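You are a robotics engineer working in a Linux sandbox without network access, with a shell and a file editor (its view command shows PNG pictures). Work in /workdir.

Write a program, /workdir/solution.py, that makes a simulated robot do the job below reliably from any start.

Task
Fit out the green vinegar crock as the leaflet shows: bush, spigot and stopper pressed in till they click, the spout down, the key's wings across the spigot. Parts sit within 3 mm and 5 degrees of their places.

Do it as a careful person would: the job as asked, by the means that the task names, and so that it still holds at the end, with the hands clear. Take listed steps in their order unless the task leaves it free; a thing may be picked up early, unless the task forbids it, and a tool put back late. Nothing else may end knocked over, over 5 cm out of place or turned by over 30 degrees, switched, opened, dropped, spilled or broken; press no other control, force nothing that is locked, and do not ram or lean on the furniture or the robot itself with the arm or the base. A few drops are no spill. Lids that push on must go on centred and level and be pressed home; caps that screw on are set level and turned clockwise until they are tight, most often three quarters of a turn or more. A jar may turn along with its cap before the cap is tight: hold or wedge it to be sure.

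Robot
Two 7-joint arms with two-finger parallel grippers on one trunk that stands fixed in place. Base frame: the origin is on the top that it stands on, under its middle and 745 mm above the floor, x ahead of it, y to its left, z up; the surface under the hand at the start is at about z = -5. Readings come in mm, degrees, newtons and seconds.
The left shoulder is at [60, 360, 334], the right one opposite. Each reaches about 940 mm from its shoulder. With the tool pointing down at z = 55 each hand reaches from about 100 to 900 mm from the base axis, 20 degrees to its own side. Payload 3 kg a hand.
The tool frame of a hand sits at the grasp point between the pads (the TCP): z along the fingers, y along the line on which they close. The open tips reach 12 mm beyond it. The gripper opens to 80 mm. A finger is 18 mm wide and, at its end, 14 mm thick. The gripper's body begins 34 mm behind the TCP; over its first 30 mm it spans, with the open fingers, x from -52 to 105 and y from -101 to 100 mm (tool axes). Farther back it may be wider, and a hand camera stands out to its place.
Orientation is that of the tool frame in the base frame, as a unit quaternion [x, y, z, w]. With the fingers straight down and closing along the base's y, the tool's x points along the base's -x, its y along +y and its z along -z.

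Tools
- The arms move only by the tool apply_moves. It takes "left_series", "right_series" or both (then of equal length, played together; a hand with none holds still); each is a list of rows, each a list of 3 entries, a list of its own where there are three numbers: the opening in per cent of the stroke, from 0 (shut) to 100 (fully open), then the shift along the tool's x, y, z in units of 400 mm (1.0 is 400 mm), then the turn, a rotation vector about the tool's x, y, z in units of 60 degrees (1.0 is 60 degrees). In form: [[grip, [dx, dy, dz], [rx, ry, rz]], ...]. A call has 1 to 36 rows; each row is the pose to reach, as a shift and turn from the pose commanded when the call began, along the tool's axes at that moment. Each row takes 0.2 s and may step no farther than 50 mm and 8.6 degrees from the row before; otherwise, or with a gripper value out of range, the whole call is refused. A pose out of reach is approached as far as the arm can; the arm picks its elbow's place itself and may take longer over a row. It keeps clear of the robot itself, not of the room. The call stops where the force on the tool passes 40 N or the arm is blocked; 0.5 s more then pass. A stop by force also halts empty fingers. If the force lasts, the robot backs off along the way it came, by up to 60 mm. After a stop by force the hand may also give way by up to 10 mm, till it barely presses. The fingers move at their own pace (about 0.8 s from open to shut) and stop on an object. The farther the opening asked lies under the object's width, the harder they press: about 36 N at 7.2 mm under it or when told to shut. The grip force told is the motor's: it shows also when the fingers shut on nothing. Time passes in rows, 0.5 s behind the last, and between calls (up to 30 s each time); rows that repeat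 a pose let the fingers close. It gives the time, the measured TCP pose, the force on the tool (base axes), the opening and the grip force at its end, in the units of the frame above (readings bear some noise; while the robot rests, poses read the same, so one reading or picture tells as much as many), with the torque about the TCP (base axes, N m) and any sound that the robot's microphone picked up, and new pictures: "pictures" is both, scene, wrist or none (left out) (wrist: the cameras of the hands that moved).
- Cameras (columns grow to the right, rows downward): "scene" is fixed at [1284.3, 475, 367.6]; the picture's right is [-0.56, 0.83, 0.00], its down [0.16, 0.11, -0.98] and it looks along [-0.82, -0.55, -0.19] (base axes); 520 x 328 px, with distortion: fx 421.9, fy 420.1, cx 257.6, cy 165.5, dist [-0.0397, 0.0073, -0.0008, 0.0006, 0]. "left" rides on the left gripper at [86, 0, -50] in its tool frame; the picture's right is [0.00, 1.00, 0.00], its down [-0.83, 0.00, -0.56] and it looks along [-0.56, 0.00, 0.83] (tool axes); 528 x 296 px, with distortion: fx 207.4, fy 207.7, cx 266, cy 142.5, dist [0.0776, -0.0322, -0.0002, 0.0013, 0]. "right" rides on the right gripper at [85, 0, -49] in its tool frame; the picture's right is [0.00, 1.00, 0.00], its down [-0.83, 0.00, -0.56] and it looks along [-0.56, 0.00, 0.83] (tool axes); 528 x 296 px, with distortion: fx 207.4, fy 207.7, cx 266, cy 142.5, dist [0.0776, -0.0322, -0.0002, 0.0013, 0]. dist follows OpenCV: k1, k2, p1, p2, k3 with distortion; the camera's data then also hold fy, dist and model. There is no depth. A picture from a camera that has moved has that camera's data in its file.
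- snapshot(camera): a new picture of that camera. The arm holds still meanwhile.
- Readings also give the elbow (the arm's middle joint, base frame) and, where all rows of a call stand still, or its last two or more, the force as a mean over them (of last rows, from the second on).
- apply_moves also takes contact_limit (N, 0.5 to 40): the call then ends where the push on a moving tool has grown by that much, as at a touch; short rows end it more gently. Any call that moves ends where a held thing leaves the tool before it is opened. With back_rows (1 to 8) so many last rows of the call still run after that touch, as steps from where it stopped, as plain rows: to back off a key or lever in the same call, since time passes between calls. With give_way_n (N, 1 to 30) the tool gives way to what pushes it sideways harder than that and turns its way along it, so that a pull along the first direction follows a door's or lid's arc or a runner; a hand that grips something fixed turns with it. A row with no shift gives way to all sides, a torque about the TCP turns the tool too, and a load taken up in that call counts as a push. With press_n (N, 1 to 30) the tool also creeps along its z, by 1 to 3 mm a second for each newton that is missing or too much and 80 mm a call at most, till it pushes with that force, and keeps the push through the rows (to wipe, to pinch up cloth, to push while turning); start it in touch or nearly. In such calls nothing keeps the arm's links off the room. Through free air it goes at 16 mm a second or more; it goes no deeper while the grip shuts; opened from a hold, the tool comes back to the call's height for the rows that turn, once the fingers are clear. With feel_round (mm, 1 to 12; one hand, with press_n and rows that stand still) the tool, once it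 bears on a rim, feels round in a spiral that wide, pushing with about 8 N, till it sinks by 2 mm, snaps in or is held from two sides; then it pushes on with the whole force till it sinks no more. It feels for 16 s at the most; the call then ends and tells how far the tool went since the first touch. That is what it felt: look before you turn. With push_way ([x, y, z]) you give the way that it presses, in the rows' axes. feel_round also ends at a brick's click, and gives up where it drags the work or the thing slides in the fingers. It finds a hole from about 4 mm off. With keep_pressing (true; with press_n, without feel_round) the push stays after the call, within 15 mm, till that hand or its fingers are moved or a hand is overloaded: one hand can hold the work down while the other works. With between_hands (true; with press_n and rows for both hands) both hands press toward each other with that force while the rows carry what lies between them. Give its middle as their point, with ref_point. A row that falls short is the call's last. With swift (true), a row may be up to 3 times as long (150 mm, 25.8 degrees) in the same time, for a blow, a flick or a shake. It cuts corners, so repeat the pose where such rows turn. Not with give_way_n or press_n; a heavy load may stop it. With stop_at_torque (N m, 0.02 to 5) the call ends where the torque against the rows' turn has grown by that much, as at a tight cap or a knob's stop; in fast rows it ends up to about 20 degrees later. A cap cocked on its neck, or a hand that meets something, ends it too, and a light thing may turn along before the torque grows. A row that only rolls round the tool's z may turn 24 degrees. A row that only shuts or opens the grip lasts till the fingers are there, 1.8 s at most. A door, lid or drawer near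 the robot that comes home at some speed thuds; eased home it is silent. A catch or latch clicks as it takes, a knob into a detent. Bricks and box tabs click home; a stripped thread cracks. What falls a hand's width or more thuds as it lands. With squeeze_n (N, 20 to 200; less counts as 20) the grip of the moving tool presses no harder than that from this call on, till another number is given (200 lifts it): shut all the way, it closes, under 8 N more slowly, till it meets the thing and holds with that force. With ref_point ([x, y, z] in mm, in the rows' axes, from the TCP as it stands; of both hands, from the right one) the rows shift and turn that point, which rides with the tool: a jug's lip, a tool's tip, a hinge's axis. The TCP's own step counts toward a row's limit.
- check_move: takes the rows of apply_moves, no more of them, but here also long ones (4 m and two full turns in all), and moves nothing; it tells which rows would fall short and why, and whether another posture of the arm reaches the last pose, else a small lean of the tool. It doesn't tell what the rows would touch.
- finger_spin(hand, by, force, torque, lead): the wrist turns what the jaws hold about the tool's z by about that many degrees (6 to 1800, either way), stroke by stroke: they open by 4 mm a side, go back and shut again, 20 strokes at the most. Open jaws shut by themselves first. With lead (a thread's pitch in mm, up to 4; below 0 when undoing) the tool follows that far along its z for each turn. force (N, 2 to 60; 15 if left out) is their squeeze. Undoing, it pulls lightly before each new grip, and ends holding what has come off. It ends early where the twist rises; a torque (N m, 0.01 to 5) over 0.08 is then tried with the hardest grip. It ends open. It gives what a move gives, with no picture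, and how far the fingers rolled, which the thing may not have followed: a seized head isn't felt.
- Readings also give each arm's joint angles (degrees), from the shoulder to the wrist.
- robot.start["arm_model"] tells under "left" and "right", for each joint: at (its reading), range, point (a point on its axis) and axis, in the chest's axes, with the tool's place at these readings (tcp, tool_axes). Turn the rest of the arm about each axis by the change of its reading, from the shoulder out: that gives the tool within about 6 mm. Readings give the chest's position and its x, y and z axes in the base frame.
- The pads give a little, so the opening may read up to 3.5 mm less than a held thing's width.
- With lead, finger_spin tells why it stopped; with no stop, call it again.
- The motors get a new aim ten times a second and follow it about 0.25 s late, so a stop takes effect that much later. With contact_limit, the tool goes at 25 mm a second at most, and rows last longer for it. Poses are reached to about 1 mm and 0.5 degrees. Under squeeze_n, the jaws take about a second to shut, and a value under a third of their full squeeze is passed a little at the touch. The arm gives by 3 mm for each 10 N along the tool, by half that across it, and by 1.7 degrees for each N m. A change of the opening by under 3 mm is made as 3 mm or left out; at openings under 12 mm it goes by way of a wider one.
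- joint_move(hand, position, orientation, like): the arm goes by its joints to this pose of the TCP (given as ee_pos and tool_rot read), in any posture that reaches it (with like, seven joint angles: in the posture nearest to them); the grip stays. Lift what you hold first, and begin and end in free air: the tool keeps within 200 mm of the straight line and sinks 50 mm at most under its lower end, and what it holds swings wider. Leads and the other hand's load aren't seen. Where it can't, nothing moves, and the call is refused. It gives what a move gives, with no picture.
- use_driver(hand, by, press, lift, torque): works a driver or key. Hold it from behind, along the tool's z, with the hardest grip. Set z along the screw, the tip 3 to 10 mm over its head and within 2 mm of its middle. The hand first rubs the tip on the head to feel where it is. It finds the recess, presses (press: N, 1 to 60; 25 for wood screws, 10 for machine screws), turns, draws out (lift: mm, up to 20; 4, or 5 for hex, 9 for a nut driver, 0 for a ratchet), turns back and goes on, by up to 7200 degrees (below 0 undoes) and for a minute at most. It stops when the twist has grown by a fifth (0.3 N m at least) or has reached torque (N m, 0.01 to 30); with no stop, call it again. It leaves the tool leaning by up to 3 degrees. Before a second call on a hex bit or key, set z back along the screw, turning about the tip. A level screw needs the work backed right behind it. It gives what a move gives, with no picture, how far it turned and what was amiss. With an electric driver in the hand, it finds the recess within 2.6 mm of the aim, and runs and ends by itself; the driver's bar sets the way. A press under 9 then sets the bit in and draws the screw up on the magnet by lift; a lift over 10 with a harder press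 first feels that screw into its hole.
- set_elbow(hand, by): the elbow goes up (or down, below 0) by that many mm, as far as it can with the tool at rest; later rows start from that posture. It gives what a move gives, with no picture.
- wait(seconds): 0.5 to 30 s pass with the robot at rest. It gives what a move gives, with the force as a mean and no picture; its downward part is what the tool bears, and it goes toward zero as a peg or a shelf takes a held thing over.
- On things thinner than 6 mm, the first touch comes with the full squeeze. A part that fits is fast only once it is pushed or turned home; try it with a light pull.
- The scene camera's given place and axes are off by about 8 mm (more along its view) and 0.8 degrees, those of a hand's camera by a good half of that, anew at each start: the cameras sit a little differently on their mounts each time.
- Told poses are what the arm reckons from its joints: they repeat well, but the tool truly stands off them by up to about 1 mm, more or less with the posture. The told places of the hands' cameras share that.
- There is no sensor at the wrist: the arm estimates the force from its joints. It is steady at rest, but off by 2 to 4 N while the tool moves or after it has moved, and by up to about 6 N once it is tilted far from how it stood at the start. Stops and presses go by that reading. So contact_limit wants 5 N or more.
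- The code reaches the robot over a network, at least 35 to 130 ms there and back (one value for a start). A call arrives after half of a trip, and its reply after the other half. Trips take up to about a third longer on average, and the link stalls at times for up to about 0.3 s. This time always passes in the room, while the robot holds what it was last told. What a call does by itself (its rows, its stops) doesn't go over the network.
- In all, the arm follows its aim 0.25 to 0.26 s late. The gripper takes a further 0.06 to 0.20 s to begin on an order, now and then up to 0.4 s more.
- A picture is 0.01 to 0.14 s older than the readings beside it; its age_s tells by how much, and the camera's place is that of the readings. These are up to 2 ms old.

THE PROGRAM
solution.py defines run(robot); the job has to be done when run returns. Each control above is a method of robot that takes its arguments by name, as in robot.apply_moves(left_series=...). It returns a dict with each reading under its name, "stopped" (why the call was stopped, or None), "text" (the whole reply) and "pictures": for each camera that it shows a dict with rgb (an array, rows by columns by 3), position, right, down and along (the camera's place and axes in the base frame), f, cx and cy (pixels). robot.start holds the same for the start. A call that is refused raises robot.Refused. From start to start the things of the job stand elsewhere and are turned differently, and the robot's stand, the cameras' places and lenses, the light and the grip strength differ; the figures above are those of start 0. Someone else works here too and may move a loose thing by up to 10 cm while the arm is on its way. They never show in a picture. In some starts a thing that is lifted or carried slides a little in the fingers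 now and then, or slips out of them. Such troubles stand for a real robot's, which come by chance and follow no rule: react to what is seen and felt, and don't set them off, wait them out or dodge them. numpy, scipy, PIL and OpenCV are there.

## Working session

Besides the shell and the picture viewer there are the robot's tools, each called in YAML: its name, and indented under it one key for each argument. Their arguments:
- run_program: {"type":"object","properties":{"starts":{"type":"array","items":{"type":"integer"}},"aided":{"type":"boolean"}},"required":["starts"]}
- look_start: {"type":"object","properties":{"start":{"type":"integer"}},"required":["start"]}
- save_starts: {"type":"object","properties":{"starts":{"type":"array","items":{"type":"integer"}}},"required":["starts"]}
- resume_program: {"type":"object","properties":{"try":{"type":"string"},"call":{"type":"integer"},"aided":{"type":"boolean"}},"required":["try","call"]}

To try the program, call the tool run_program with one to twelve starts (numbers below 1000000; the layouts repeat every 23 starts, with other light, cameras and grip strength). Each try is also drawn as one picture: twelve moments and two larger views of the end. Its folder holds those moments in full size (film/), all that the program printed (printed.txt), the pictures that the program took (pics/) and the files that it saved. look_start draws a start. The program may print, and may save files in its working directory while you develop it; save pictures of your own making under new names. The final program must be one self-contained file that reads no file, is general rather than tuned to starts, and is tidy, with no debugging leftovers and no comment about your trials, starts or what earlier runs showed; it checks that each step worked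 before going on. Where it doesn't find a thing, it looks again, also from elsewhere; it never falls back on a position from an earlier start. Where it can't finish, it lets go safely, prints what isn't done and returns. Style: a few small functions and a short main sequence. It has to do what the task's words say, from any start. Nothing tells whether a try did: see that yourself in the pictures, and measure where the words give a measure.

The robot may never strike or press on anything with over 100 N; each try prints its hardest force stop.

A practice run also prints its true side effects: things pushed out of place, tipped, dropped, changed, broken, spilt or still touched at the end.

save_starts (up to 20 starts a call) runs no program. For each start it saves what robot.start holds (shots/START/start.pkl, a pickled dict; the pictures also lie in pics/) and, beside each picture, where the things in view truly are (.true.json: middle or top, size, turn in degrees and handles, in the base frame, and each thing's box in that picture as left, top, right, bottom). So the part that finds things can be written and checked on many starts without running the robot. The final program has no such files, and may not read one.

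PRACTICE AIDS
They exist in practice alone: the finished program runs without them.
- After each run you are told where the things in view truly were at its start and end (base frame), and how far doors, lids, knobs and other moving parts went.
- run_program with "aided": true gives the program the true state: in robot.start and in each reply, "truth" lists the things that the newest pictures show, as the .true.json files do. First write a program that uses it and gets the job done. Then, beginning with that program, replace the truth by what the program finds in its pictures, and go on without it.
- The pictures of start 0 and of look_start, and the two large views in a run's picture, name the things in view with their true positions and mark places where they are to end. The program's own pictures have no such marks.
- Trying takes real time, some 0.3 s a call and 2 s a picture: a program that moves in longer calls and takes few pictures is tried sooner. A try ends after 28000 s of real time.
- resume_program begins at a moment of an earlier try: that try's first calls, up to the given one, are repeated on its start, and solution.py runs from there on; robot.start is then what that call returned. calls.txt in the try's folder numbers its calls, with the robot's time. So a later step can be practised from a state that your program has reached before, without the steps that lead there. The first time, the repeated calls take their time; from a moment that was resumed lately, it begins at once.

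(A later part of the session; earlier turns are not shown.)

```bash
cd /workdir && ls && wc -l src/*.py && cat src/f_task.py
```

```text
__pycache__
ct
final.py
final_v1.py
final_v2.py
lf
lg
lib0.py
mk.sh
pics
ps
runs
seg
shots
solution.py
src
src_017
src_022
src_023
src_024
src_032
src_043
src_045
src_047
src_051
src_071
src_v1
src_v2
start0
t1.py
t2.py
tools
v
  128 src/a_geom.py
  107 src/b_models.py
  149 src/c_view.py
  164 src/d_find.py
  333 src/e_arm.py
  577 src/f_task.py
   17 src/y_truth.py
   40 src/z_dbg.py
 1515 total

# ---------------------------------------------------------------- looking round

def loose_parts():
    return [part for part in PARTS if not part.started and not part.fitted]


def survey(arms, attempt):
    """Find the board, the crock and the loose parts, first from high up and then from closer by."""
    views = []
    for arm in arms:
        x, y = 420 + 50 * np.sin(2 * attempt), arm.shoulder[1] * (0.55 + 0.2 * (attempt % 2))
        arm.reach(pose(x, y, 460, yaw=180) @ pose(pitch=-28) @ DOWN, rest=1)
        arm.calibrate()
        views.append(arm.look())
    BOARD.at = find_board(views)
    CROCK.at = find_crock(views)
    LEAFLET.at = find_leaflet(views) if LEAFLET.at is None else LEAFLET.at
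    views = [look_at(arms, apply(BOARD.at, [0, 280, 0]), 360).look()]
    front = heading(CROCK.at[:3, 0]) + np.array([-30, 0, 30])
    close = side_views(look_at(arms, apply(CROCK.at, [30, 0, 180]), 200, yaws=front, slants=(30, 40)))
    CROCK.at, agree = measure(CROCK, around(CROCK.at, 5) + around(slide(CROCK, CROCK.at, close[0], 12)[1], 5), close)
    check(CROCK, "close", agree)
    if agree < 0.38:
        raise Lost("the crock is not seen clearly")
    BOARD.at[2, 3], CROCK.spot = CROCK.at[2, 3], CROCK.at[:3, 3] if CROCK.spot is None else CROCK.spot
    views += [close[0], look_at(arms, apply(BOARD.at, [0, -280, 0]), 360).look()]
    for part in PARTS:
        part.at = CROCK.at @ part.sticks if part.started else None
    for part in sorted(loose_parts(), key=lambda part: -np.ptp(part.cloud, axis=0).prod()):
        sure, at = find_part(part, views, BOARD.at[:3, 3], (180, 450))
        part.at = at if sure > 1.1 else None
        check(part, "survey")


def search(part, arms):
    """Look for the part from one place after another, beginning where it was last."""
    half_board = (-70, 160), (110, 130), (-70, 370), (110, 370)
    spots = apply(BOARD.at, [(x, side * y, 0) for x, y in half_board for side in (1, -1)])
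    if part.spot is not None:
        spots = sorted([part.spot, *spots], key=lambda spot: norm(spot - part.spot))
    part.sticks, part.strayed, best = None, True, (0.95, None)
    for spot in spots:
        views = side_views(look_at(arms, spot, 260, slants=(0, 10, 25)))
        best = max(best, find_strayed(part, views, spot), key=lambda b: b[0])
        if best[0] > 1.2:
            break
    if best[1] is None:
        part.sticks = part.seat     # look next whether it has dropped into its seat
        raise Lost(f"the {part.name} is not in sight")
    part.at = best[1]
    check(part, "search")


# ---------------------------------------------------------------- planning

@dataclass
class Grasp:
    arm: Arm
    at: np.ndarray          # the tool's pose in the part's frame
    width: float            # the part's width between the pads
    proper: bool = True     # whether it is square on the handle


def seats(part):
    """The poses in which the part would sit right."""
    return [CROCK.at @ part.seat @ pose(yaw=turn) for turn in part.turns]


def nearest_seat(part):
    return min(seats(part), key=lambda seat: norm(turn_between(seat, part.at)))


def lookout(part, goal):
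    """Where the hand halts on its way to this pose at the seat: so far back that its camera sees past the fingers."""
    hover = pose(*(0, 0, 35) + seats(part)[0][:3, 2] * (part.depth + 10)) @ goal
    x, _, z = apply(inv(hover) @ CROCK.at, part.mouth[:3])
    return hover @ pose(z=min(0, z + (x - 50) / 1.3))


def rim_pinches(sides):
    """Poses of a hand on the crock's rim at these bearings, in the crock's frame."""
    return [pose(yaw=side) @ pose(54.5, 0, 202, yaw=flip) @ pose(pitch=lean) @ DOWN
            for side in sides for flip in (90, 270) for lean in range(-30, 31, 15)]


def plan_seating(part, arm, grasp, room):
    """The cost, the part's turn in its seat and, where the crock could slide or tip, the other hand's pose on the rim.

    Where the hands have no room for that, the part is only set in loosely, to be pressed home with a better grasp.
    """
    goals, best = [seat @ grasp for seat in ([part.at] if part.started else seats(part))], (np.inf, None, None)
    rims = rim_pinches(ROUND[3:10] if part is KEY else ROUND)
    hover = (0, 0, 75) if part.started else [(lookout(part, goal) - goal)[:3, 3] + (0, 0, 10) for goal in goals]
    for cost, (_, turn) in itertools.islice(easiest([arm], goals, room, part.width + PLAY, hover=hover), 3):
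        if part not in TAP:
            return cost, turn, None
        if not part.started:
            best = min(best, (cost + (130 if part is KEY else 230), turn, None), key=lambda b: b[0])
        poses = [pose(z=z) @ goals[turn] @ pose(y=y) for y, z in ((0, 0), (-30, 35), (30, 35))]
        busy = np.concatenate([np.r_[hand_spheres(at, 80), arm.links(joints)]
                               for at in poses if (joints := arm.solve(at)) is not None])
        for more, (_, i) in itertools.islice(easiest([arm.other], [CROCK.at @ rim for rim in rims], room, 40, busy), 1):
            best = min(best, (cost + more, turn, rims[i]), key=lambda b: b[0])
    return best


def off_ground(part, tool):
    """This pose of the tool in the part's frame, lifted if the fingertips would else meet what the part lies on."""
    tips = tool[2, 3] + 12 * tool[2, 2] - 9 * abs(tool[2, 0])
    return inv(part.at) @ pose(z=max(0, part.at[2, 3] - grounded(part, part.at)[2, 3] + 0.5 - tips)) @ tool


def grasp_on(part, turn, lean):
    """The tool's pose on the part's handle. A leaning finger reaches lower, so it is set higher over a flange."""
    if part is GRATE:       # its slim knob can wedge in a pad's groove if it lies along it
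        lean = np.copysign(max(abs(lean), 15), lean)
    handle = part.handle + (min(abs(lean), 30) / 10 if part in (KEY, LID, STOPPER) else 0)
    return off_ground(part, part.at @ pose(z=handle, pitch=lean, yaw=turn) @ DOWN @ pose(z=-2.5))


def plan_grasp(part, arms, room, seating=None):
    """The grasp that best suits where the part lies and where it goes, or None. `seating` keeps costs once found."""
    choices = list(itertools.product(part.turns, range(-min(part.lean, 100), 66, 5)))
    grasps = [grasp_on(part, *choice) for choice in choices]
    seating, best = {} if seating is None else seating, (np.inf, None)
    for cost, (arm, i) in easiest(arms, [part.at @ grasp for grasp in grasps], room, part.width + PLAY):
        if cost > best[0] - min((c for c in seating.values() if c < np.inf), default=0) + 40:
            break
        kind = arm, choices[i] if part.started else choices[i][1]
        if kind not in seating:
            seating[kind] = plan_seating(part, arm, grasps[i], room)[0]
        best = min(best, (cost + seating[kind], Grasp(arm, grasps[i], part.width)), key=lambda b: b[0])
    note("cost", best[0])
    return best[1]


def can_stand(part, grasp):
    """Whether a hand with this grasp can stand the part upright."""
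    if not grasp or not grasp.proper or part in (KEY, CUP):
        return False
    tool = grounded(part, pose()) @ grasp.at
    return tool[2, 2] < -0.22 and (hand_spheres(tool, part.width) @ [0, 0, 1, -1]).min() > 7


def pinch(part, tool):
    """This pose of the tool in the part's frame, centred on what lies between the pads, and the width of that."""
    grasp = off_ground(part, tool)
    x, y, z = apply(inv(grasp), part.cloud).T
    between = y[np.maximum(abs(x), z) < max(12, np.maximum(abs(x), z).min() + 3)]
    return grasp @ pose(y=between.min() + np.ptp(between) / 2), np.ptp(between)


def plan_shift(part, arms, room):
    """The grasp with which the part is best stood up elsewhere, or else any that moves it."""
    turns = ROUND[::3] if part is SPIGOT else part.turns
    grasps = [(grasp_on(part, turn, lean), part.width, True)
              for turn in turns for lean in range(-part.lean, part.lean + 1, 4)]
    grasps += [(*pinch(part, pose(*apply(part.at, [0, 0, z]), pitch=tilt, yaw=yaw) @ DOWN @ pose(x)), False)
               for z in np.linspace(part.cloud[:, 2].min() + 5, part.cloud[:, 2].max() - 5, 4)
               for tilt, x in ((-35, 0), (0, 0), (20, 0), (26, 8)) for yaw in heading(part.at[:3, 2]) + np.array(ROUND)]
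    grasps = [grasp for grasp in grasps if 6 < grasp[1] < 80 - PLAY]
    ways = easiest(arms, [part.at @ grasp[0] for grasp in grasps], room, [grasp[1] + PLAY for grasp in grasps])
    best = (np.inf, None)
    for cost, (arm, i) in itertools.takewhile(lambda way: way[0] < best[0], ways):
        grasp = Grasp(arm, *grasps[i])
        cost += (0 if can_stand(part, grasp) else 120) + (0 if grasp.proper else grasp.width)
        best = min(best, (cost, grasp), key=lambda b: b[0])
    return best[1]


def open_places(arm, resting):
    """A sample of the roomy places where the hand can put its part down with these axes, the easiest first."""
    room, grasp, resting = Room(), inv(arm.hold), grounded(arm.load, resting)
    resting[2, 3] -= min(0, *hand_spheres(resting @ grasp, arm.span + 24)[len(HAND):] @ [0, 0, 1, -1])
    spots = [apply(BOARD.at, [(x, side * y, 0) for x in range(-105, 106, 30) for y in range(110, 381, 30)])
             for side in (1, -1)]
    spots = [spot for half in spots for spot in half[room.tree.query(half + (0, 0, 40))[0].argsort()[-20:]]]
    places = random.sample([pose(*spot, yaw=yaw) @ resting for spot in spots for yaw in ROUND], 150)
    return [places[i] for _, (_, i) in easiest([arm], [place @ grasp for place in places], room, arm.span + 24)]


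def free_place(arm):
    """Where to put the held part so that it and the part now due can be taken for their seats.

    Failing that, a place from which it can be stood up will do, and failing that it is tipped over anywhere.
    """
    part, due, arms, seating = arm.load, loose_parts()[0], [arm, arm.other], {}

    def ready():
        return plan_grasp(part, arms, Room(part), seating) and (part is due or plan_grasp(due, arms, Room(due)))

    def standable():
        return can_stand(part, plan_shift(part, arms, Room(part)))

    options = [(pose(), ready)] if can_stand(part, arm.grasp) else []
    for resting, suits in options + [(arm.origin, ready), (arm.origin, standable)]:
        for place in open_places(arm, resting):
            part.at = place
            suitable, part.at = suits(), None
            if suitable:
                return place
    for tipped in sorted((pose(pitch=tilt) @ DOWN @ arm.hold for tilt in range(-50, 51, 20)), key=lambda at: -at[2, 2]):
        if places := open_places(arm, tipped):
            return random.choice(places)
    raise Trouble(f"there is no room to put the {part.name} down")


def way_out(arm):
    """Poses that lift the held part, after drawing it out from under the crock's belly or tap if it lies there."""
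    room = Room(BOARD, *PARTS)
    body = np.r_[hand_spheres(arm.tool, arm.span), np.insert(apply(arm.origin, arm.load.cloud[::10]), 3, 0, 1)]
    shifts = sorted(itertools.product(range(-60, 61, 15), repeat=2), key=norm)
    shift = next((shift for shift in shifts
                  if all(room.clearance(body + (*shift, z, 0)) > 6 for z in range(15, 120, 8))), (0, 0))
    return [pose(*step) @ arm.tool for step in ((0, 0, 12), (*shift, 15), (*shift, 50))]


# ---------------------------------------------------------------- handling

def take(arm, goal, width, slack=4, play=PLAY):
    """Come down on the goal and shut the fingers on something that wide."""
    if arm.move(pose(z=25) @ goal, goal, grip=width + play, step=3, contact_limit=8):
        if gap(arm.tool, goal) > 4:
            arm.missed.append(goal)
            raise Trouble(f"the {arm.side} hand met something on its way down")
        arm.move(pose(z=1) @ arm.tool, rest=1)
    arm.move(grip=0, rest=5, squeeze_n=60)
    arm.span = arm.read("gripper_width")
    if arm.span < 5 or abs(arm.span - width) > slack:
        raise Trouble(f"the {arm.side} hand did not get a proper grip")
    arm.tare()


def let_go(arm, out=(0, 0, 0)):
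    """Open the fingers and draw them off. A pad that clings to the thing is given a pull and time to come free."""
    arm.load, wide = None, arm.grip or min(arm.read("gripper_width") + PLAY, 80)
    force = norm(arm.felt)
    arm.move(grip=wide, rest=4)
    for waits in range(25):
        here, away = arm.tool, pose(*np.multiply(out, 12)) @ arm.tool
        if (arm.read("gripper_width") > arm.grip - 0.55 and norm(arm.felt) < force + 4) or waits > 15:
            arm.move(away, pose(z=25) @ away, step=3, contact_limit=11)
            if not arm.reply["stopped"]:
                break
        note("CAUGHT")
        arm.move(here, grip=min(wide + 11, 80), step=5, rest=60)
    else:
        raise Trouble(f"the {arm.side} hand does not come free")
    arm.move(pose(z=50) @ away, step=12)
    arm.move(grip=80, rest=2)


def close_in(part, grasp):
    """Bring the hand over the part and measure it on the way; tells whether it is still where it was thought to be."""
    arm, planned, part.spot = grasp.arm, part.at @ grasp.at, part.at[:3, 3]
    park(arm.other)
    travel(arm, pose(z=75) @ planned, grip=80)
    views = side_views(arm)
    if (at := track(part, views)) is None and part.started:
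        track_crock(views, WHOLE)
    part.at = at
    check(part, "hover")
    if part.at is None or gap(planned, part.at @ grasp.at) > 15 or norm(turn_between(planned, part.at @ grasp.at)) > 20:
        return False
    arm.reach(pose(z=35) @ part.at @ grasp.at, grip=min(grasp.width + 24, 80), step=15, rest=2)
    views.append(arm.look())
    if not part.started and ((at := track(part, views[2:])) is None or gap(part.at, at) > 4):
        return False
    part.at, _ = measure(part, [part.at], views)
    check(part, "near")
    return True


def pick(part, arms, plan):
    """Take the part, following it if it is moved meanwhile; gives the arm that holds it."""
    for _ in range(4):
        if part.at is None:
            search(part, arms)
        if (grasp := plan(part, arms, Room(part))) is None:
            raise Trouble(f"the {part.name} cannot be taken for its seat as it lies")
        note("plan", part.name, grasp.arm.side, angle(grasp.at[:3, 2], [0, 0, -1]), plan.__name__, grasp.width, grasp.proper)
        if close_in(part, grasp):
            break
    else:
        part.at = None
        raise Trouble(f"the {part.name} does not stay put")
    if part in DISCS and gap(part.at, seats(part)[0]) > 6:
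        part.sticks = None
    arm, goal = grasp.arm, part.at @ off_ground(part, part.at @ grasp.at)
    arm.grasp, arm.origin, part.at = grasp, part.at, part.at if part.started else None
    take(arm, goal, grasp.width, 4 if grasp.proper else 40)
    arm.load, arm.hold = part, pose(y=-(inv(arm.tool) @ goal)[1, 3]) @ inv(arm.tool) @ arm.origin
    if not part.started:
        arm.seen = arm.hold
        arm.seen, arm.clarity = follow_slide(arm, [arm.look()], slack=3.5, sideways=2)
        arm.reach(*way_out(arm), step=12)
    return arm


def put_down(arm, place):
    """Lower the held part onto the place till it touches, and let go."""
    part, goal = arm.load, place @ inv(arm.hold)
    travel(arm, pose(z=35) @ goal)
    arm.move(pose(z=-3) @ goal, step=2, contact_limit=5)
    let_go(arm)
    part.at, part.spot = place, place[:3, 3]


def draw_crock_off(part, arms):
    """Draw the crock a little away from a part too close to it. Raised at the front, it slides without tipping."""
    away = unit((CROCK.spot - apply(part.at, part.middle)) * (1, 1, 0))
    shift = pose(*(CROCK.spot + 29 * away - CROCK.at[:3, 3])[:2])
    rims = rim_pinches([heading(away @ CROCK.at[:3, :3])])
    _, (arm, i) = next(easiest(arms, [CROCK.at @ rim for rim in rims], Room(), 40), (0, (None, 0)))
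    if arm is None or LID.fitted or gap(pose(), shift) < 10 or gap(part.at, CROCK.at) > 190:
        part.spot, part.at = part.at[:3, 3], None
        raise Trouble(f"no hand can take the {part.name} as it lies")
    park(arm.other)
    steady_crock(arm, rims[i])
    lifted = pose(z=6) @ arm.tool
    arm.move(lifted, shift @ lifted, shift @ arm.tool, step=1.5, rest=2)
    let_go(arm)
    raise Lost("the crock had to be moved")


def make_ready(part, arms):
    """If the part cannot be taken for its seat, set aside the part in its way, or else stand it up in the open."""
    for _ in range(3):
        if part.at is None:
            search(part, arms)
        if part.started or plan_grasp(part, arms, Room(part)):
            return
        near = [other for other in loose_parts() if other.at is not None and 0 < gap(other.at, part.at) < 200]
        moved = next((other for other in near if plan_grasp(part, arms, Room(part, other))), part)
        if not plan_shift(moved, arms, Room(moved)):
            draw_crock_off(moved, arms)
        arm = pick(moved, arms, plan_shift)
        put_down(arm, free_place(arm))
        search(moved, arms)


def follow_slide(arm, views, slack, sideways):
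    """How the held part now looks in the hand, and how clearly. A slide of more than the slack corrects its hold."""
    views = [View({**views[0].lens, "rgb": view.lens["rgb"]}, views[0].tool, arm.span, arm.mount) for view in views]
    tool, up = views[0].tool, (arm.hold @ inv(arm.origin))[:3, 2]
    plumb = tool @ pose(pitch=heading(-up[::-2]))
    slides = [plumb @ pose(z=z, pitch=pitch) @ inv(plumb)
              for z in (0, -2, 2, 4, 7, 10, 13) for pitch in (0, -5, 5, -9, 9)]
    fits = [refine(arm.load, slid @ tool @ arm.seen, views, [sideways, 0.3, 2, 0.3, 4, 1], plumb) for slid in slides]
    at, agree = max(fits, key=lambda fit: fit[1] + 0.1 * (fit is fits[0]))
    seen = inv(tool) @ at
    slid = seen @ inv(arm.seen)
    note("slid", slack, slid[:3, 3], turn_between(pose(), slid), fits[0][1], agree)
    if gap(pose(), slid) > slack or norm(turn_between(pose(), slid)) > 2.5 * slack:
        arm.hold, arm.seen = slid @ arm.hold, seen
    return seen, agree


def steady_crock(arm, rim):
    """Pinch the crock's rim."""
    goal = CROCK.at @ rim
    travel(arm, pose(z=45) @ goal, grip=40, rest=1)
    at, agree = measure(CROCK, around(CROCK.at, 4), [arm.look()], LID.mouth, yaw=0)
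    check(CROCK, "rim", agree, (at - CROCK.at)[:3, 3], at=at)
    if gap(at, CROCK.at) > 10 or agree < 0.25:
        raise Lost("the crock is not where it was")
    take(arm, blend(goal, at @ rim, 0.5), 11, play=29)


def press(arm, way, force, limit, until=lambda: False):
    """Inch along the way, by the limit at most and giving way to the sides, until the push is that force."""
    start = arm.tool
    for _ in range(40):
        missing, sideways = force + arm.felt @ way, arm.felt - (arm.felt @ way) * way
        if abs(missing) < 2.5 or until() or abs((arm.tool - start)[:3, 3] @ way) > limit:
            break
        shift = way * np.clip(missing / 4, -3, 1.4) + sideways / 10 * (norm(sideways) > 4.5)
        if arm.move(pose(*shift) @ arm.tool, rest=2):
            break
    note("press", force, missing, _, sideways)
    return missing < 2.5 or until()


def short(arm):
    """How far the held part still stands out of its seat."""
    return (inv(seats(arm.load)[0]) @ arm.tool @ arm.hold)[2, 3]


def laid_in(arm):
    """Whether the held part is a disc that is so far down in the crock's mouth that it can be let go."""
    return arm.load in DISCS and short(arm) < 3.5


def withdraw(arm, trouble=None):
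    """Draw the held part back from its seat and give up this attempt."""
    part = arm.load
    part.at = part.sticks = None
    back = pose(*seats(part)[0][:3, 2] * (part.depth + 10 - short(arm))) @ arm.tool
    arm.move(back, pose(z=35) @ back, step=6)
    raise trouble or Askew(f"the {part.name} did not go into its hole")


def enter(arm, seat):
    """Bring the held part into the mouth of its seat, feeling for the hole if it lands on the rim."""
    part, goal, way = arm.load, seat @ inv(arm.hold), -seat[:3, 2]
    arm.reach(pose(*-way * (part.depth + 5)) @ goal, step=12, within=0.8)
    seen, agree = follow_slide(arm, [arm.look()], slack=np.inf, sideways=0.35)
    check(part, "before", at=arm.tool @ arm.hold)
    if gap(pose(), seen @ inv(arm.seen)) > 3.5 or agree < 0.5 * arm.clarity:
        withdraw(arm, Trouble(f"the {part.name} has slid in the fingers"))
    arm.tare()
    Arm.clicks += min(0, clicks_due(part) - part.snaps)     # its own catch cannot hold yet
    arm.move(pose(*way * (-2.3 if part in DISCS else 3)) @ goal, step=2.5, contact_limit=7)
    note("short", short(arm))
    bears = press(arm, way, 9, short(arm) + 7, lambda: laid_in(arm))
    if short(arm) > part.depth - 5:
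        arm.move(rest=8, press_n=8, feel_round=4, push_way=(way @ goal[:3, :3]).tolist())
        bears = press(arm, way, 9, short(arm) + 7, lambda: laid_in(arm))
    note("short", short(arm))
    if not bears or short(arm) > (19 if part is KEY else 5):     # only the key is tight all the way in
        withdraw(arm)
    part.at, part.sticks = arm.tool @ arm.hold, inv(CROCK.at) @ arm.tool @ arm.hold


def clicks_due(part):
    """How many of the catches up to this part's have not been heard to take, or have popped open since."""
    return sum(other.snaps for other in PARTS[:PARTS.index(part) + 1]) - Arm.clicks


def thumb_bush(arm, way):
    """Push on the bush's face with the fingertips, quickly, before it sags out; tells whether it bore the push."""
    arm.load, face = None, arm.tool
    arm.move(grip=BUSH.width + 8, rest=1)
    arm.move(pose(*-22 * way) @ face)
    arm.move(grip=12, rest=1)
    arm.tare()
    arm.move(face, step=2, contact_limit=7)
    bore = press(arm, way, 33, 8, lambda: clicks_due(BUSH) < 1)
    press(arm, way, 2, 12)
    return bore


def press_home(arm, steadied, again):
    """Push the held part in, firmly if the crock is steady; tells whether it clicked or bore the push in its seat."""
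    part, way = arm.load, -seats(arm.load)[0][:3, 2]
    force = (33 if part.snaps else 20) if steadied or part is STOPPER else 9
    limit = 2.5 if part is BUSH else short(arm) + 7     # cork may slide in the pinch
    bore = press(arm, way, force, limit, lambda: part.snaps and clicks_due(part) < 1)
    press(arm, way, 2, 12)
    proud = 0 if part.snaps and clicks_due(part) < 1 else max(short(arm), 0)
    note("short", short(arm), Arm.clicks)
    part.at = pose(*way * (short(arm) - proud)) @ arm.tool @ arm.hold
    part.sticks = inv(CROCK.at) @ part.at
    if part is BUSH and clicks_due(part) > 0:
        bore = steadied and thumb_bush(arm, way)
    elif not bore and not again:
        withdraw(arm)
    home = bore and proud < (3 if part.snaps else 2.3 if again else 1.5)
    if home and again and part.snaps:       # what again bears the whole force in its seat has clicked unheard
        Arm.clicks += clicks_due(part)
    return home


def count_as(part, fitted):
    """Count the part as a piece of the crock, or else as sitting loosely in its seat."""
    part.fitted, part.at, part.sticks = (True, None, None) if fitted else (False, seats(part)[0], part.seat)
    CROCK.model[2:] = [Solid(solid.profile, other.seat @ solid.at, solid.slab, solid.stretch)
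                       for other in PARTS if other.fitted for solid in other.model]


def looks_seated(part, views):
    """Whether the pictures show the part in its seat and turned the right way."""
    seat = nearest_seat(part)
    at, agree = max((refine(part, start, views, [2, 2, 2, 1, 1, 5], seat) for start in (seat, part.at)),
                    key=lambda fit: fit[1])
    note("seated", (inv(seat) @ at)[:3, 3], turn_between(seat, at), agree)
    check(part, "nominal", at=seat)
    deep = part.snaps or (inv(seat) @ at)[2, 3] < 3
    return agree > 0.35 and deep and (part is not KEY or abs(turn_between(seat, at)[2]) < 4)


def insert(arm):
    """Bring the held part to its seat, press it home and let go of it."""
    part, again = arm.load, arm.load.started
    _, turn, rim = plan_seating(part, arm, inv(arm.hold), Room(part))
    if turn is None:
        raise Trouble(f"the hands have no room to fit the {part.name}")
    if not again:
        travel(arm, lookout(part, seats(part)[turn] @ inv(arm.hold)))
    if rim is not None:
        steady_crock(arm.other, rim)
    if not again:
        views, hold = side_views(arm), arm.hold
        if follow_slide(arm, views, slack=1.8, sideways=0.35)[1] < 0.42 * arm.clarity:
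            raise Askew(f"the {part.name} sits askew in the fingers")
        if norm(turn_between(hold, arm.hold)) > 5:
            raise Trouble(f"the {part.name} has turned in the fingers")
        track_crock(views, part.mouth)
        enter(arm, seats(part)[turn])
    elif part is KEY or angle(part.at[:3, 2], seats(part)[0][:3, 2]) > 4:
        straight = frame(nearest_seat(part)[:3, :3], apply(part.at, [0, 0, -short(arm)])) @ pose(z=short(arm))
        arm.move(straight @ inv(arm.hold), rest=1)
    if rim is not None:
        press(arm.other, DOWN[:3, 2], 22, 8)
    home = (laid_in(arm) and not again) or press_home(arm, rim is not None, again)
    let_go(arm, part.at[:3, 2])
    home = home and looks_seated(part, side_views(arm))
    if rim is not None:
        press(arm.other, DOWN[:3, 2], 0, 3)
        park(arm)
        let_go(arm.other)
    if home and not (part.snaps and clicks_due(part) > 0):
        count_as(part, fitted=True)


def clear_hands(arms, keep=None):
    """Let go of everything but the part to keep, putting a loose part back first, and move the free hands away."""
    for arm in arms:
        if (arm.load.started if arm.load else arm.tool[2, 3] < 350):
            let_go(arm)
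    for arm in sorted(arms, key=lambda arm: (arm.load is not None, -arm.tool[2, 3])):
        if arm.load not in (None, keep):
            put_down(arm, free_place(arm) if arm.load.strayed else arm.origin)
        if arm.load is None and BOARD.at is not None:
            park(arm)


# ---------------------------------------------------------------- the job

def fit(part, arms):
    """Fit the part, starting afresh after each trouble unless it keeps coming back; tells whether the part is home."""
    lost, troubles = CROCK.at is None, []
    for attempt in range(20):
        try:
            if troubles:
                anew = lost or isinstance(troubles[-1], Askew) or len(troubles) % 3 == 0
                clear_hands(arms, keep=None if anew else part)
            if lost:
                survey(arms, attempt)
                lost = False
            if not any(arm.load for arm in arms):
                make_ready(part, arms)
                pick(part, arms, plan_grasp)
            insert(next(arm for arm in arms if arm.load))
        except (Trouble, arms[0].robot.Refused) as trouble:
            print(f"{part.name}: {trouble}")
            note("TROUBLE", trouble)
            lost = lost or isinstance(trouble, Lost)
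            troubles.append(trouble)
            if isinstance(trouble, Breakage) or list(map(str, troubles)).count(str(trouble)) > 6:
                break
        if part.fitted:
            break
    return part.fitted


def next_part():
    """The first part that is not home. A spigot that pops loose under the key is pressed in again by its nose."""
    if SPIGOT.fitted and KEY.fitted and clicks_due(SPIGOT) > 0:
        SPIGOT.handle, SPIGOT.width = 55, 14
        count_as(SPIGOT, fitted=False)
    return next((part for part in PARTS if not part.fitted), None)


def run(robot):
    arms = left, right = Arm(robot, "left"), Arm(robot, "right")
    left.other, right.other = right, left
    while part := next_part():
        note("=====", part.name)
        if not fit(part, arms):
            print("Not fitted:", ", ".join(part.name for part in PARTS if not part.fitted))
            break
    try:
        clear_hands(arms)
    except (Trouble, robot.Refused) as trouble:
        print(f"The hands are not parked: {trouble}")
```

```bash
cd /workdir && cat src/a_geom.py src/b_models.py src/c_view.py
```

```text
"""Fit out the vinegar crock: bush, spigot, key, grate, lid, filling cup and stopper, in the leaflet's order.

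Every thing has a solid model. Its pose is found by fitting the model's edges to the pictures of the hand
cameras. Lengths are in mm, angles in degrees, poses are 4 x 4 matrices.
"""
import heapq
import itertools
import random
from dataclasses import dataclass
from functools import cached_property

import cv2
import numpy as np
from numpy.linalg import inv, norm
from scipy.spatial import cKDTree
from scipy.spatial.transform import Rotation


# ---------------------------------------------------------------- poses

def pose(x=0.0, y=0.0, z=0.0, roll=0.0, pitch=0.0, yaw=0.0):
    return frame(Rotation.from_euler("xyz", [roll, pitch, yaw], degrees=True).as_matrix(), [x, y, z])


def frame(axes, origin):
    result = np.eye(4)
    result[:3, :3], result[:3, 3] = axes, origin
    return result


def apply(at, points):
    return np.asarray(points, float) @ at[:3, :3].T + at[:3, 3]


def turn_between(a, b):
    """The rotation vector from a to b, in a's axes."""
    return Rotation.from_matrix(a[:3, :3].T @ b[:3, :3]).as_rotvec(degrees=True)


def gap(a, b):
    return norm(a[:3, 3] - b[:3, 3])


def heading(vector):
    return np.degrees(np.arctan2(vector[1], vector[0]))


def angle(a, b):
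    return np.degrees(np.arccos(np.clip(np.dot(a, b), -1, 1)))


def unit(vectors):
    return vectors / np.maximum(norm(vectors, axis=-1, keepdims=True), 1e-9)


def blend(a, b, share):
    turn = Rotation.from_rotvec(share * turn_between(a, b), degrees=True).as_matrix()
    return frame(a[:3, :3] @ turn, a[:3, 3] + share * (b[:3, 3] - a[:3, 3]))


# ---------------------------------------------------------------- solid models

WHOLE = (0, 0, 0, np.inf)


class Solid:
    """A profile of (radius, height) corners, listed anticlockwise, swept round the z axis of `at`.

    With `slab`, the section is a rectangle that is so many times as long in x as in y. With `stretch`, the halves of
    the round section are drawn apart by that much each way along y.
    """

    def __init__(self, profile, at=pose(), slab=None, stretch=0):
        profile = np.array(profile, float)
        self.profile, self.at, self.slab, self.stretch = profile, at, slab, stretch
        self.low = profile[:, 1].min() - 1
        cells = np.round((profile - [0, self.low]) * 4).astype(np.int32)
        self.mask = cv2.fillPoly(np.zeros(cells.max(0)[::-1] + 3, np.uint8), [cells], 1)
        if slab:
            section = np.array([[slab, 1], [-slab, 1], [-slab, -1], [slab, -1]])
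        else:
            turns = np.radians(np.arange(3.75, 360, 7.5) if profile[:, 0].max() > 14 else np.arange(7.5, 360, 15))
            section = np.c_[np.cos(turns), np.sin(turns)]
        drawn = np.sign(section) * [0, stretch]
        rings = apply(at, [np.c_[r * section + drawn, np.full(len(section), z)] for r, z in profile])
        above, beside = np.roll(rings, -1, 0), np.roll(rings, -1, 1)
        faces = unit(np.cross(np.roll(above, -1, 1) - rings, above - beside))
        faces[profile[:, 0] + np.roll(profile[:, 0], -1) == 0] = 0
        spacing = max(2, norm(np.ptp(rings, axis=(0, 1))) / 30)
        edges = []
        for ends, others in ((beside, np.roll(faces, 1, 0)), (above, np.roll(faces, 1, 1))):
            for a, b, one, other in zip(*(v.reshape(-1, 3) for v in (rings, ends, faces, others))):
                if norm(b - a) > 0.1 and norm(one) > 0.5 and norm(other) > 0.5 and one @ other < 0.99999:
                    count = max(1, round(norm(b - a) / spacing))
                    edges += [(a + (b - a) * (i + 0.5) / count, unit(b - a), one, other) for i in range(count)]
        self.edges, self.bands = np.array(edges), np.concatenate([rings, above], 1)

    def contains(self, points):
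        x, y, z = np.moveaxis(apply(inv(self.at), points), -1, 0)
        y = np.maximum(abs(y) - self.stretch, 0)
        radius = np.maximum(abs(x) / self.slab, y) if self.slab else np.hypot(x, y)
        rows = np.clip(np.round((z - self.low) * 4), 0, self.mask.shape[0] - 1).astype(int)
        return self.mask[rows, np.minimum(np.round(radius * 4), self.mask.shape[1] - 1).astype(int)] > 0


def hidden(points, eye, bodies):
    """Which points lie behind one of the (model, pose) bodies, seen from the eye."""
    rays = points[:, None] + unit(eye - points)[:, None] * np.geomspace(1.5, 190, 30)[:, None]
    result = np.zeros(len(points), bool)
    for model, at in bodies:
        local = apply(inv(at), rays)
        for solid in model:
            result |= solid.contains(local).any(1)
    return result


def outline(model, at, eye, others=(), focus=WHOLE):
    """Points and directions of the silhouettes and creases that the eye sees, within the sphere `focus`."""
    points, along, one, other = np.concatenate([solid.edges for solid in model]).transpose(1, 0, 2)
    to_eye = apply(inv(at), eye) - points
    sees_one, sees_other = (one * to_eye).sum(1) > 0, (other * to_eye).sum(1) > 0
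    keep = np.flatnonzero((sees_one != sees_other) | (sees_one & ((one * other).sum(1) < 0.8)))
    keep = keep[norm(points[keep] - focus[:3], axis=1) < focus[3]]
    lifted = apply(at, points[keep] + 0.4 * unit(one[keep] + other[keep]))
    keep = keep[~hidden(lifted, eye, [(model, at), *others])]
    return points[keep], along[keep]


@dataclass(eq=False)
class Thing:
    """Something in the workplace; `at` is its pose while that is known."""
    name: str
    tint: tuple
    model: list
    turns: tuple = (0,)         # turns about its z axis that leave it looking the same
    at: np.ndarray = None
    spot: np.ndarray = None     # where a part was last, and where the crock was first

    @property
    def cloud(self):
        return np.concatenate([solid.edges[:, 0] for solid in self.model])

    @cached_property
    def middle(self):
        return self.cloud.mean(0)


@dataclass(eq=False)
class Part(Thing):
    """A thing that goes into its seat along its own -z. Once fitted, it counts as a piece of the crock."""
    seat: np.ndarray = None     # its place, in the crock's frame
    mouth: tuple = None         # the sphere of the crock that is looked at to aim it
    depth: float = 0            # how far it goes in
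    snaps: bool = False
    handle: float = 0           # how far up its axis the fingers take it
    width: float = 0            # its width there
    lean: float = 100           # how far from its axis the hand may lean
    lies: tuple = ()            # the ways it can lie once fallen: its axis's tilt and its turn about that axis
    strayed: bool = False       # whether it had to be looked for, and so may lie askew
    sticks: np.ndarray = None   # its pose in the crock's frame while it is part way in
    fitted: bool = False        # whether it is home

    @property
    def started(self):
        return self.sticks is not None


# Tints as log(red / green) and log(blue / green), taken from the board's.
GREY, GREEN, CREAM, PAPER = (0, 0), (-0.26, -0.54), (0.09, -0.15), (0.06, -0.03)
CORK, BOXWOOD, OAK, ROSEWOOD = (0.25, -0.35), (0.23, -0.47), (0.29, -0.4), (0.25, -0.2)
ROUND = tuple(range(0, 360, 30))
BOARD = Thing("board", GREY, [
    Solid([(0, -12), (450, -12), (450, 0), (0, 0)], slab=170 / 450),
    Solid([(6, 0), (15, 0), (15, 18), (6, 18)], pose(80, 310)),
    Solid([(6, 0), (16, 0), (16, 18), (6, 18)], pose(80, -330)),
    Solid([(0, 0), (17, 0), (17, 22), (0, 22)], pose(48, -200), slab=0.25),
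    Solid([(0, 0), (13, 0), (13, 6), (0, 6)], pose(66, -200), slab=0.3),
    Solid([(0, 0), (11.5, 0), (11.5, 33), (0, 33)], pose(32, 210), slab=0.45),
    Solid([(0, 0), (11.5, 0), (11.5, 19), (0, 19)], pose(75, 210), slab=1)])
LEAFLET = Thing("leaflet", PAPER, [Solid([(0, 0), (210, 0), (210, 305), (0, 305)], pose(z=-12, pitch=-30), slab=0.008)])
SHEET = apply(LEAFLET.model[0].at, np.mgrid[:1, -210:211:15, 5:306:15].reshape(3, -1).T)    # points all over its face
CROCK = Thing("crock", GREEN, [
    Solid([(0, 36), (56, 36), (71.6, 60.5), (80, 90), (81, 120), (79.3, 145.5), (69, 165.5), (58.3, 185.5), (60, 210.4),
           (51.8, 210.4), (49.3, 207.4), (49.3, 158), (42, 158), (42, 140), (0, 140)]),
    Solid([(13.4, 70), (23.8, 70), (20, 97), (15, 97), (13.4, 95)], pose(z=80, pitch=90))])
BUSH = Part("bush", CORK, [
    Solid([(7.2, -18), (12.2, -18), (13, -16.5), (13, 0), (16.2, 0), (15.6, 16), (8.8, 16), (7.2, 14)])],
    ROUND, seat=pose(97, 0, 80, pitch=90), mouth=(97, 0, 80, 34), depth=18, snaps=True, handle=16.5, width=32,
    lean=180, lies=((0, 0), (79, 0), (180, 0)))
SPIGOT = Part("spigot", BOXWOOD, [
    Solid([(0, -26), (6, -26), (7, -24.5), (7, 0), (11, 0), (9.3, 20), (6.9, 20), (6.9, 54), (0, 58)]),
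    Solid([(0, -13), (12.4, -13), (12.4, 14), (6.9, 14), (5.4, 12), (5.4, -10), (0, -10)],
          pose(z=29, pitch=-90)),
    Solid([(0, -6), (5, -4), (6.9, 0), (6.6, 13.5), (0, 13.5)], pose(4, 0, 56, pitch=71))],
    seat=pose(113, 0, 80, pitch=90), mouth=(113, 0, 80, 28), depth=26, snaps=True, handle=29, width=25,
    lean=124, lies=((0, 0), (82, 0), (87, 90), (87, -90), (90, 180)))
KEY = Part("key", ROSEWOOD, [
    Solid([(0, 0), (3.7, 0), (4.7, 1.5), (4.7, 22.2), (8, 22.2), (8, 23.4), (0, 27)]),
    Solid([(0, 26.7), (2.5, 26.8), (3.8, 27.6), (4.6, 28.9), (4.6, 41.7), (3.8, 43), (2.5, 43.8), (0, 43.9)],
          stretch=14.1)],
    (0, 180), seat=pose(142, 0, 71), mouth=(146, 0, 82, 38), depth=23, handle=35, width=38,
    lies=((98, 0), (90, 90)))
GRATE = Part("grate", OAK, [
    Solid([(0, 0), (47, 0), (48.2, 1.5), (48.2, 7.5), (6.5, 7.5), (6.5, 28), (8.4, 32), (8.4, 52), (0, 52)])],
    ROUND, seat=pose(z=158), mouth=(0, 0, 210, 66), depth=52, handle=42, width=16)
LID = Part("lid", GREEN, [
    Solid([(5.8, 10), (43, 10), (43, 0), (48, 0), (48, 10), (60.5, 10), (61, 14), (17.6, 25.5), (16, 40),
           (8.2, 40), (5.8, 38)])],
    ROUND, seat=pose(z=200.7), mouth=(0, 0, 210, 66), depth=9.5, handle=33.5, width=34)
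CUP = Part("cup", CREAM, [
    Solid([(0, 0), (4.5, 0), (5.5, 1.5), (5.5, 24), (19.5, 44.6), (21.1, 64), (18.1, 64), (16.7, 62),
           (16.7, 47), (0, 47)])],
    ROUND, seat=pose(z=210.7), mouth=(0, 0, 238, 26), depth=30, handle=55, width=41, lies=((72, 0), (180, 0)))
STOPPER = Part("stopper", ROSEWOOD, [
    Solid([(0, 0), (15, 0), (16.2, 1.5), (16.2, 14), (20.8, 14), (20.8, 17.5), (10, 21.5), (11, 33.5),
           (6, 37), (0, 37)])],
    ROUND, seat=pose(z=260.7), mouth=(0, 0, 270, 32), depth=14, snaps=True, handle=30.5, width=21,
    lies=((70, 0), (122, 0)))
PARTS = [BUSH, SPIGOT, KEY, GRATE, LID, CUP, STOPPER]
TAP = [BUSH, SPIGOT, KEY]       # pressing these in would slide or tip the crock
DISCS = [GRATE, LID]            # these only rest on the stoneware, and are not pressed against it

# The hand in the tool's frame: a pad's outline and a finger's hulls (y from the jaw's face), and covering spheres.
PAD = [(9, -1.2, 9.3), (9, 9.4, 9.4), (9, 9.5, -5.3), (-9, 8.6, -5.2), (-9, 0, -5.3)]
FINGER = [[(10.5, -1.5, 11), (10.5, 16, 11), (10.5, -1.5, -7), (10.5, 17, -7)],
          [(12, 7, -6), (12, 17, -6), (12, 5, -40), (12, 34, -40)]]
FINGER_SPHERES = [(3, 7, 3, 9), (-3, 7, 3, 9), (0, 9, -7, 12), (0, 15, -21, 14)]
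HAND = np.array([(x, y, z, 12) for x in (-20, 20) for y in range(-90, 91, 30) for z in (-46, -88)]
                + [(x, y, z, 13) for x, z in ((70, -47), (95, -63)) for y in (-10, 10)]
                + [(-40, 0, -46, 12), (-40, 0, -88, 12), (60, 0, -75, 18)]
                + [(0, 0, z, 56) for z in (-140, -200, -260)], float)
DOWN = pose(roll=180)
PLAY = 13       # how much wider than a thing the fingers open to pass it


# ---------------------------------------------------------------- seeing

class View:
    """One picture of a hand camera, with the camera's pose corrected by its mount."""

    def __init__(self, picture, tool, opening, mount=pose(), load=None, hold=None):
        axes = Rotation.from_matrix(np.column_stack([picture[k] for k in ("right", "down", "along")])).as_matrix()
        self.at = frame(axes, picture["position"]) @ mount
        self.eye, self.tool, self.opening, self.lens = self.at[:3, 3], tool, opening, picture
        rgb = cv2.GaussianBlur(np.asarray(picture["rgb"], np.float32), (0, 0), 0.6)
        self.contrast = rgb @ np.float32([[0.33, 1.5, 1], [0.33, -1.5, 1], [0.33, 0, -2]])
        self.light = cv2.GaussianBlur(rgb.mean(2), (0, 0), 3) + 15
        self.tint = np.log(rgb + 14) @ np.float32([[1, 0], [-1, -1], [0, 1]])
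        self.likenesses = {}
        self.clear = np.pad(np.ones(np.subtract(rgb.shape[:2], 6), np.uint8), 3)
        for side, piece in itertools.product((1, -1), FINGER):
            corners = [(x * edge, side * (opening / 2 + y), z) for x, y, z in piece for edge in (1, -1)]
            cv2.fillConvexPoly(self.clear, cv2.convexHull(np.int32(self.project(apply(tool, corners)))), 0)
        for solid in load.model if load else []:
            for band in self.project(apply(tool @ hold, solid.bands)):
                hull = cv2.convexHull(np.int32(band))
                cv2.polylines(cv2.fillConvexPoly(self.clear, hull, 0), [hull], True, 0, 7)
        self.grain = grain(self.contrast)
        self.grain *= (self.clear / (norm(self.grain, axis=2) + (self.light / 8) ** 2))[..., None]

    def project(self, points):
        x, y, z = np.moveaxis(apply(inv(self.at), points), -1, 0)
        x, y = x / np.maximum(z, 1), y / np.maximum(z, 1)
        k1, k2, p1, p2, k3 = self.lens["dist"]
        r = np.minimum(x * x + y * y, 2.2)
        scale = 1 + r * (k1 + r * (k2 + r * k3)) + np.clip(2 * (p1 * y + p2 * x), -0.1, 0.1)
        return np.stack([(x * scale + p2 * r) * self.lens["f"] + self.lens["cx"],
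                         (y * scale + p1 * r) * self.lens["fy"] + self.lens["cy"]], -1)

    def bodies(self, but):
        """The models and poses of what else may stand in the way."""
        return [(thing.model, thing.at) for thing in (CROCK, *PARTS) if thing is not but and thing.at is not None]

    def likeness(self, tint):
        """How well each pixel matches the tint, from 0 to 1. The board serves as a grey card."""
        if tint not in self.likenesses:
            grey = np.exp(-(norm(self.tint - (-0.025, -0.07), axis=2) / 0.125) ** 4) * self.clear
            if tint == GREY:
                return grey
            top = self.project(apply(BOARD.at, np.mgrid[-168:169:8, -448:449:8, :1].reshape(3, -1).T))
            board = cv2.fillConvexPoly(np.zeros_like(self.clear), cv2.convexHull(np.int32(top.clip(-9999, 9999))), 1)
            card = self.tint[grey * board > 0.3]
            seen = self.tint - (np.median(card, 0) if len(card) > 50 else (-0.025, -0.07))
            strength = seen @ tint / np.dot(tint, tint)
            astray = norm(seen - strength[..., None] * tint, axis=2) / (0.05 + 0.15 * norm(tint))
            window = np.interp(strength, [0.25, 0.6, 1.5, 2], [0, 1, 1, 0])
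            if tint[0] > 0.2:       # off the board, the table and the floor look like the wooden parts
                window *= board
            self.likenesses[tint] = np.float32(window * np.exp(-astray ** 2) * self.clear)
        return self.likenesses[tint]

    def across(self, points, along):
        """The picture's direction across each edge."""
        return unit(self.project(points + 0.2 * along) - self.project(points))[:, ::-1] * [1, -1]

    def edges_near(self, pixels, across, reach):
        """How far across each pixel the likeliest edge lies, and how clear it is (0 to 1)."""
        steps = np.arange(-reach - 1, reach + 1.1, 0.5)
        line = sample(self.contrast, pixels[:, None] + across[:, None] * steps[:, None], cv2.INTER_CUBIC)
        slope = norm(line[:, 2:] - line[:, :-2], axis=2) / sample(self.light, pixels[:, None]).clip(1)
        before, here, after = slope[:, :-2], slope[:, 1:-1], slope[:, 2:]
        peaks = here * (here >= before) * (here > after)
        best = np.arange(len(pixels)), np.argmax(peaks * np.exp(-(steps[2:-2] / reach) ** 2), 1)
        fine = 0.25 * (after - before)[best] / np.maximum((2 * here - before - after)[best], 1e-6)
        clarity = np.clip((peaks[best] - 0.03) / 0.15, 0, 1) * sample(self.clear, pixels[:, None])[:, 0]
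        return steps[2:-2][best[1]] + np.clip(fine, -0.5, 0.5), clarity


def sample(image, pixels, mode=cv2.INTER_NEAREST):
    return cv2.remap(image, np.float32(np.clip(pixels, -9, 9999)), None, mode)


def grain(image):
    """The edge at each pixel, as a vector at twice its angle: dark on light is the same as light on dark."""
    dx, dy = (np.atleast_3d(cv2.Scharr(image, -1, *order)) / 16 for order in ((1, 0), (0, 1)))
    return np.dstack([(dx * dx - dy * dy).sum(2), (2 * dx * dy).sum(2)])


def nudge(change):
    """The pose for a shift and a rotation vector."""
    return frame(Rotation.from_rotvec(change[3:], degrees=True).as_matrix(), change[:3])


def fit_edges(sets, moved, spread, reach, start):
    """The change that best lays edges onto the pictures' edges, and the share of edges that then agree.

    `sets` holds (view, points, directions); `moved(change)` is the points' pose; `spread` is how large each
    of the six changes is likely to be.
    """
    found, seen = [], 0
    for view, points, along in sets:
        at = moved(start)
        pixels, across = view.project(apply(at, points)), view.across(apply(at, points), along @ at[:3, :3].T)
        shift, clarity = view.edges_near(pixels, across, reach)
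        seen += int(sample(view.clear, pixels[None]).sum())
        found.append((view, points, across, (pixels * across).sum(1) + shift, clarity))

    def misses(change):
        at = moved(change)
        return np.concatenate([(view.project(apply(at, points)) * across).sum(1) - aim
                               for view, points, across, aim, _ in found])

    clarity, change, spread = np.concatenate([f[-1] for f in found]), np.array(start, float), np.maximum(spread, 1e-4)
    for _ in range(3):
        miss = misses(change)
        rates = np.array([(misses(change + 0.01 * e) - miss) / 0.01 for e in np.eye(6)])
        weight = clarity / (1 + (3 * miss / reach) ** 2)
        change -= np.linalg.solve((rates * weight) @ rates.T + np.diag(spread ** -2.0),
                                  (rates * weight) @ miss + change / spread ** 2)
    return change, (clarity * (abs(misses(change)) < 0.8)).sum() / max(seen, 20)


def pad_edges(opening, size=1.0):
    """Points and directions along the outline of both pads, drawn at that size."""
    corners = (np.array(PAD) - (0, 3, 0)) * size + (0, 3 + opening / 2, 0)
    corners = np.array([corners, corners * (1, -1, 1)])
    shares, sides = np.linspace(0.2, 0.8, 8)[:, None, None, None], np.diff(corners, axis=1)
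    return (corners[:, :-1] + shares * sides).reshape(-1, 3), unit(shares * sides).reshape(-1, 3)


def find_mount(shots):
    """How the camera truly sits on the hand, from the dark pads' outline in (picture, tool, opening) shots."""
    views = [View(*shot) for shot in shots]
    hands = np.array([inv(view.at) @ view.tool for view in views])
    hand = frame(Rotation.from_matrix(hands[:, :3, :3]).mean().as_matrix(), hands[:, :3, 3].mean(0))
    for view in views:
        view.at, view.clear = pose(), np.ones_like(view.clear)

    def darker_inside(change):
        at = inv(nudge(change)) @ hand
        inner, outer = ([sample(view.contrast, view.project(apply(at, pad_edges(view.opening, size)[0]))[None])[..., 0]
                         for view in views] for size in (0.6, 1.35))
        return np.tanh(2 * np.log(np.add(outer, 6) / np.add(inner, 6))).mean()

    sets, tries = [(view, *pad_edges(view.opening)) for view in views], []
    for change in np.mgrid[-8:9:4, -8:9:4, -15:16:6, :1, :1, :1].reshape(6, -1).T:
        for reach in (8, 4, 2, 1.5):
            change, agree = fit_edges(sets, lambda c: inv(nudge(c)) @ hand, [8, 8, 8, 0, 0, 0.3], reach, change)
        tries.append((agree + darker_inside(change), change))
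    agree, change = max(tries, key=lambda t: t[0])
    note("mount", change, agree, max([0] + [a for a, c in tries if norm(c - change) > 1.5]))
    return nudge(change)
```

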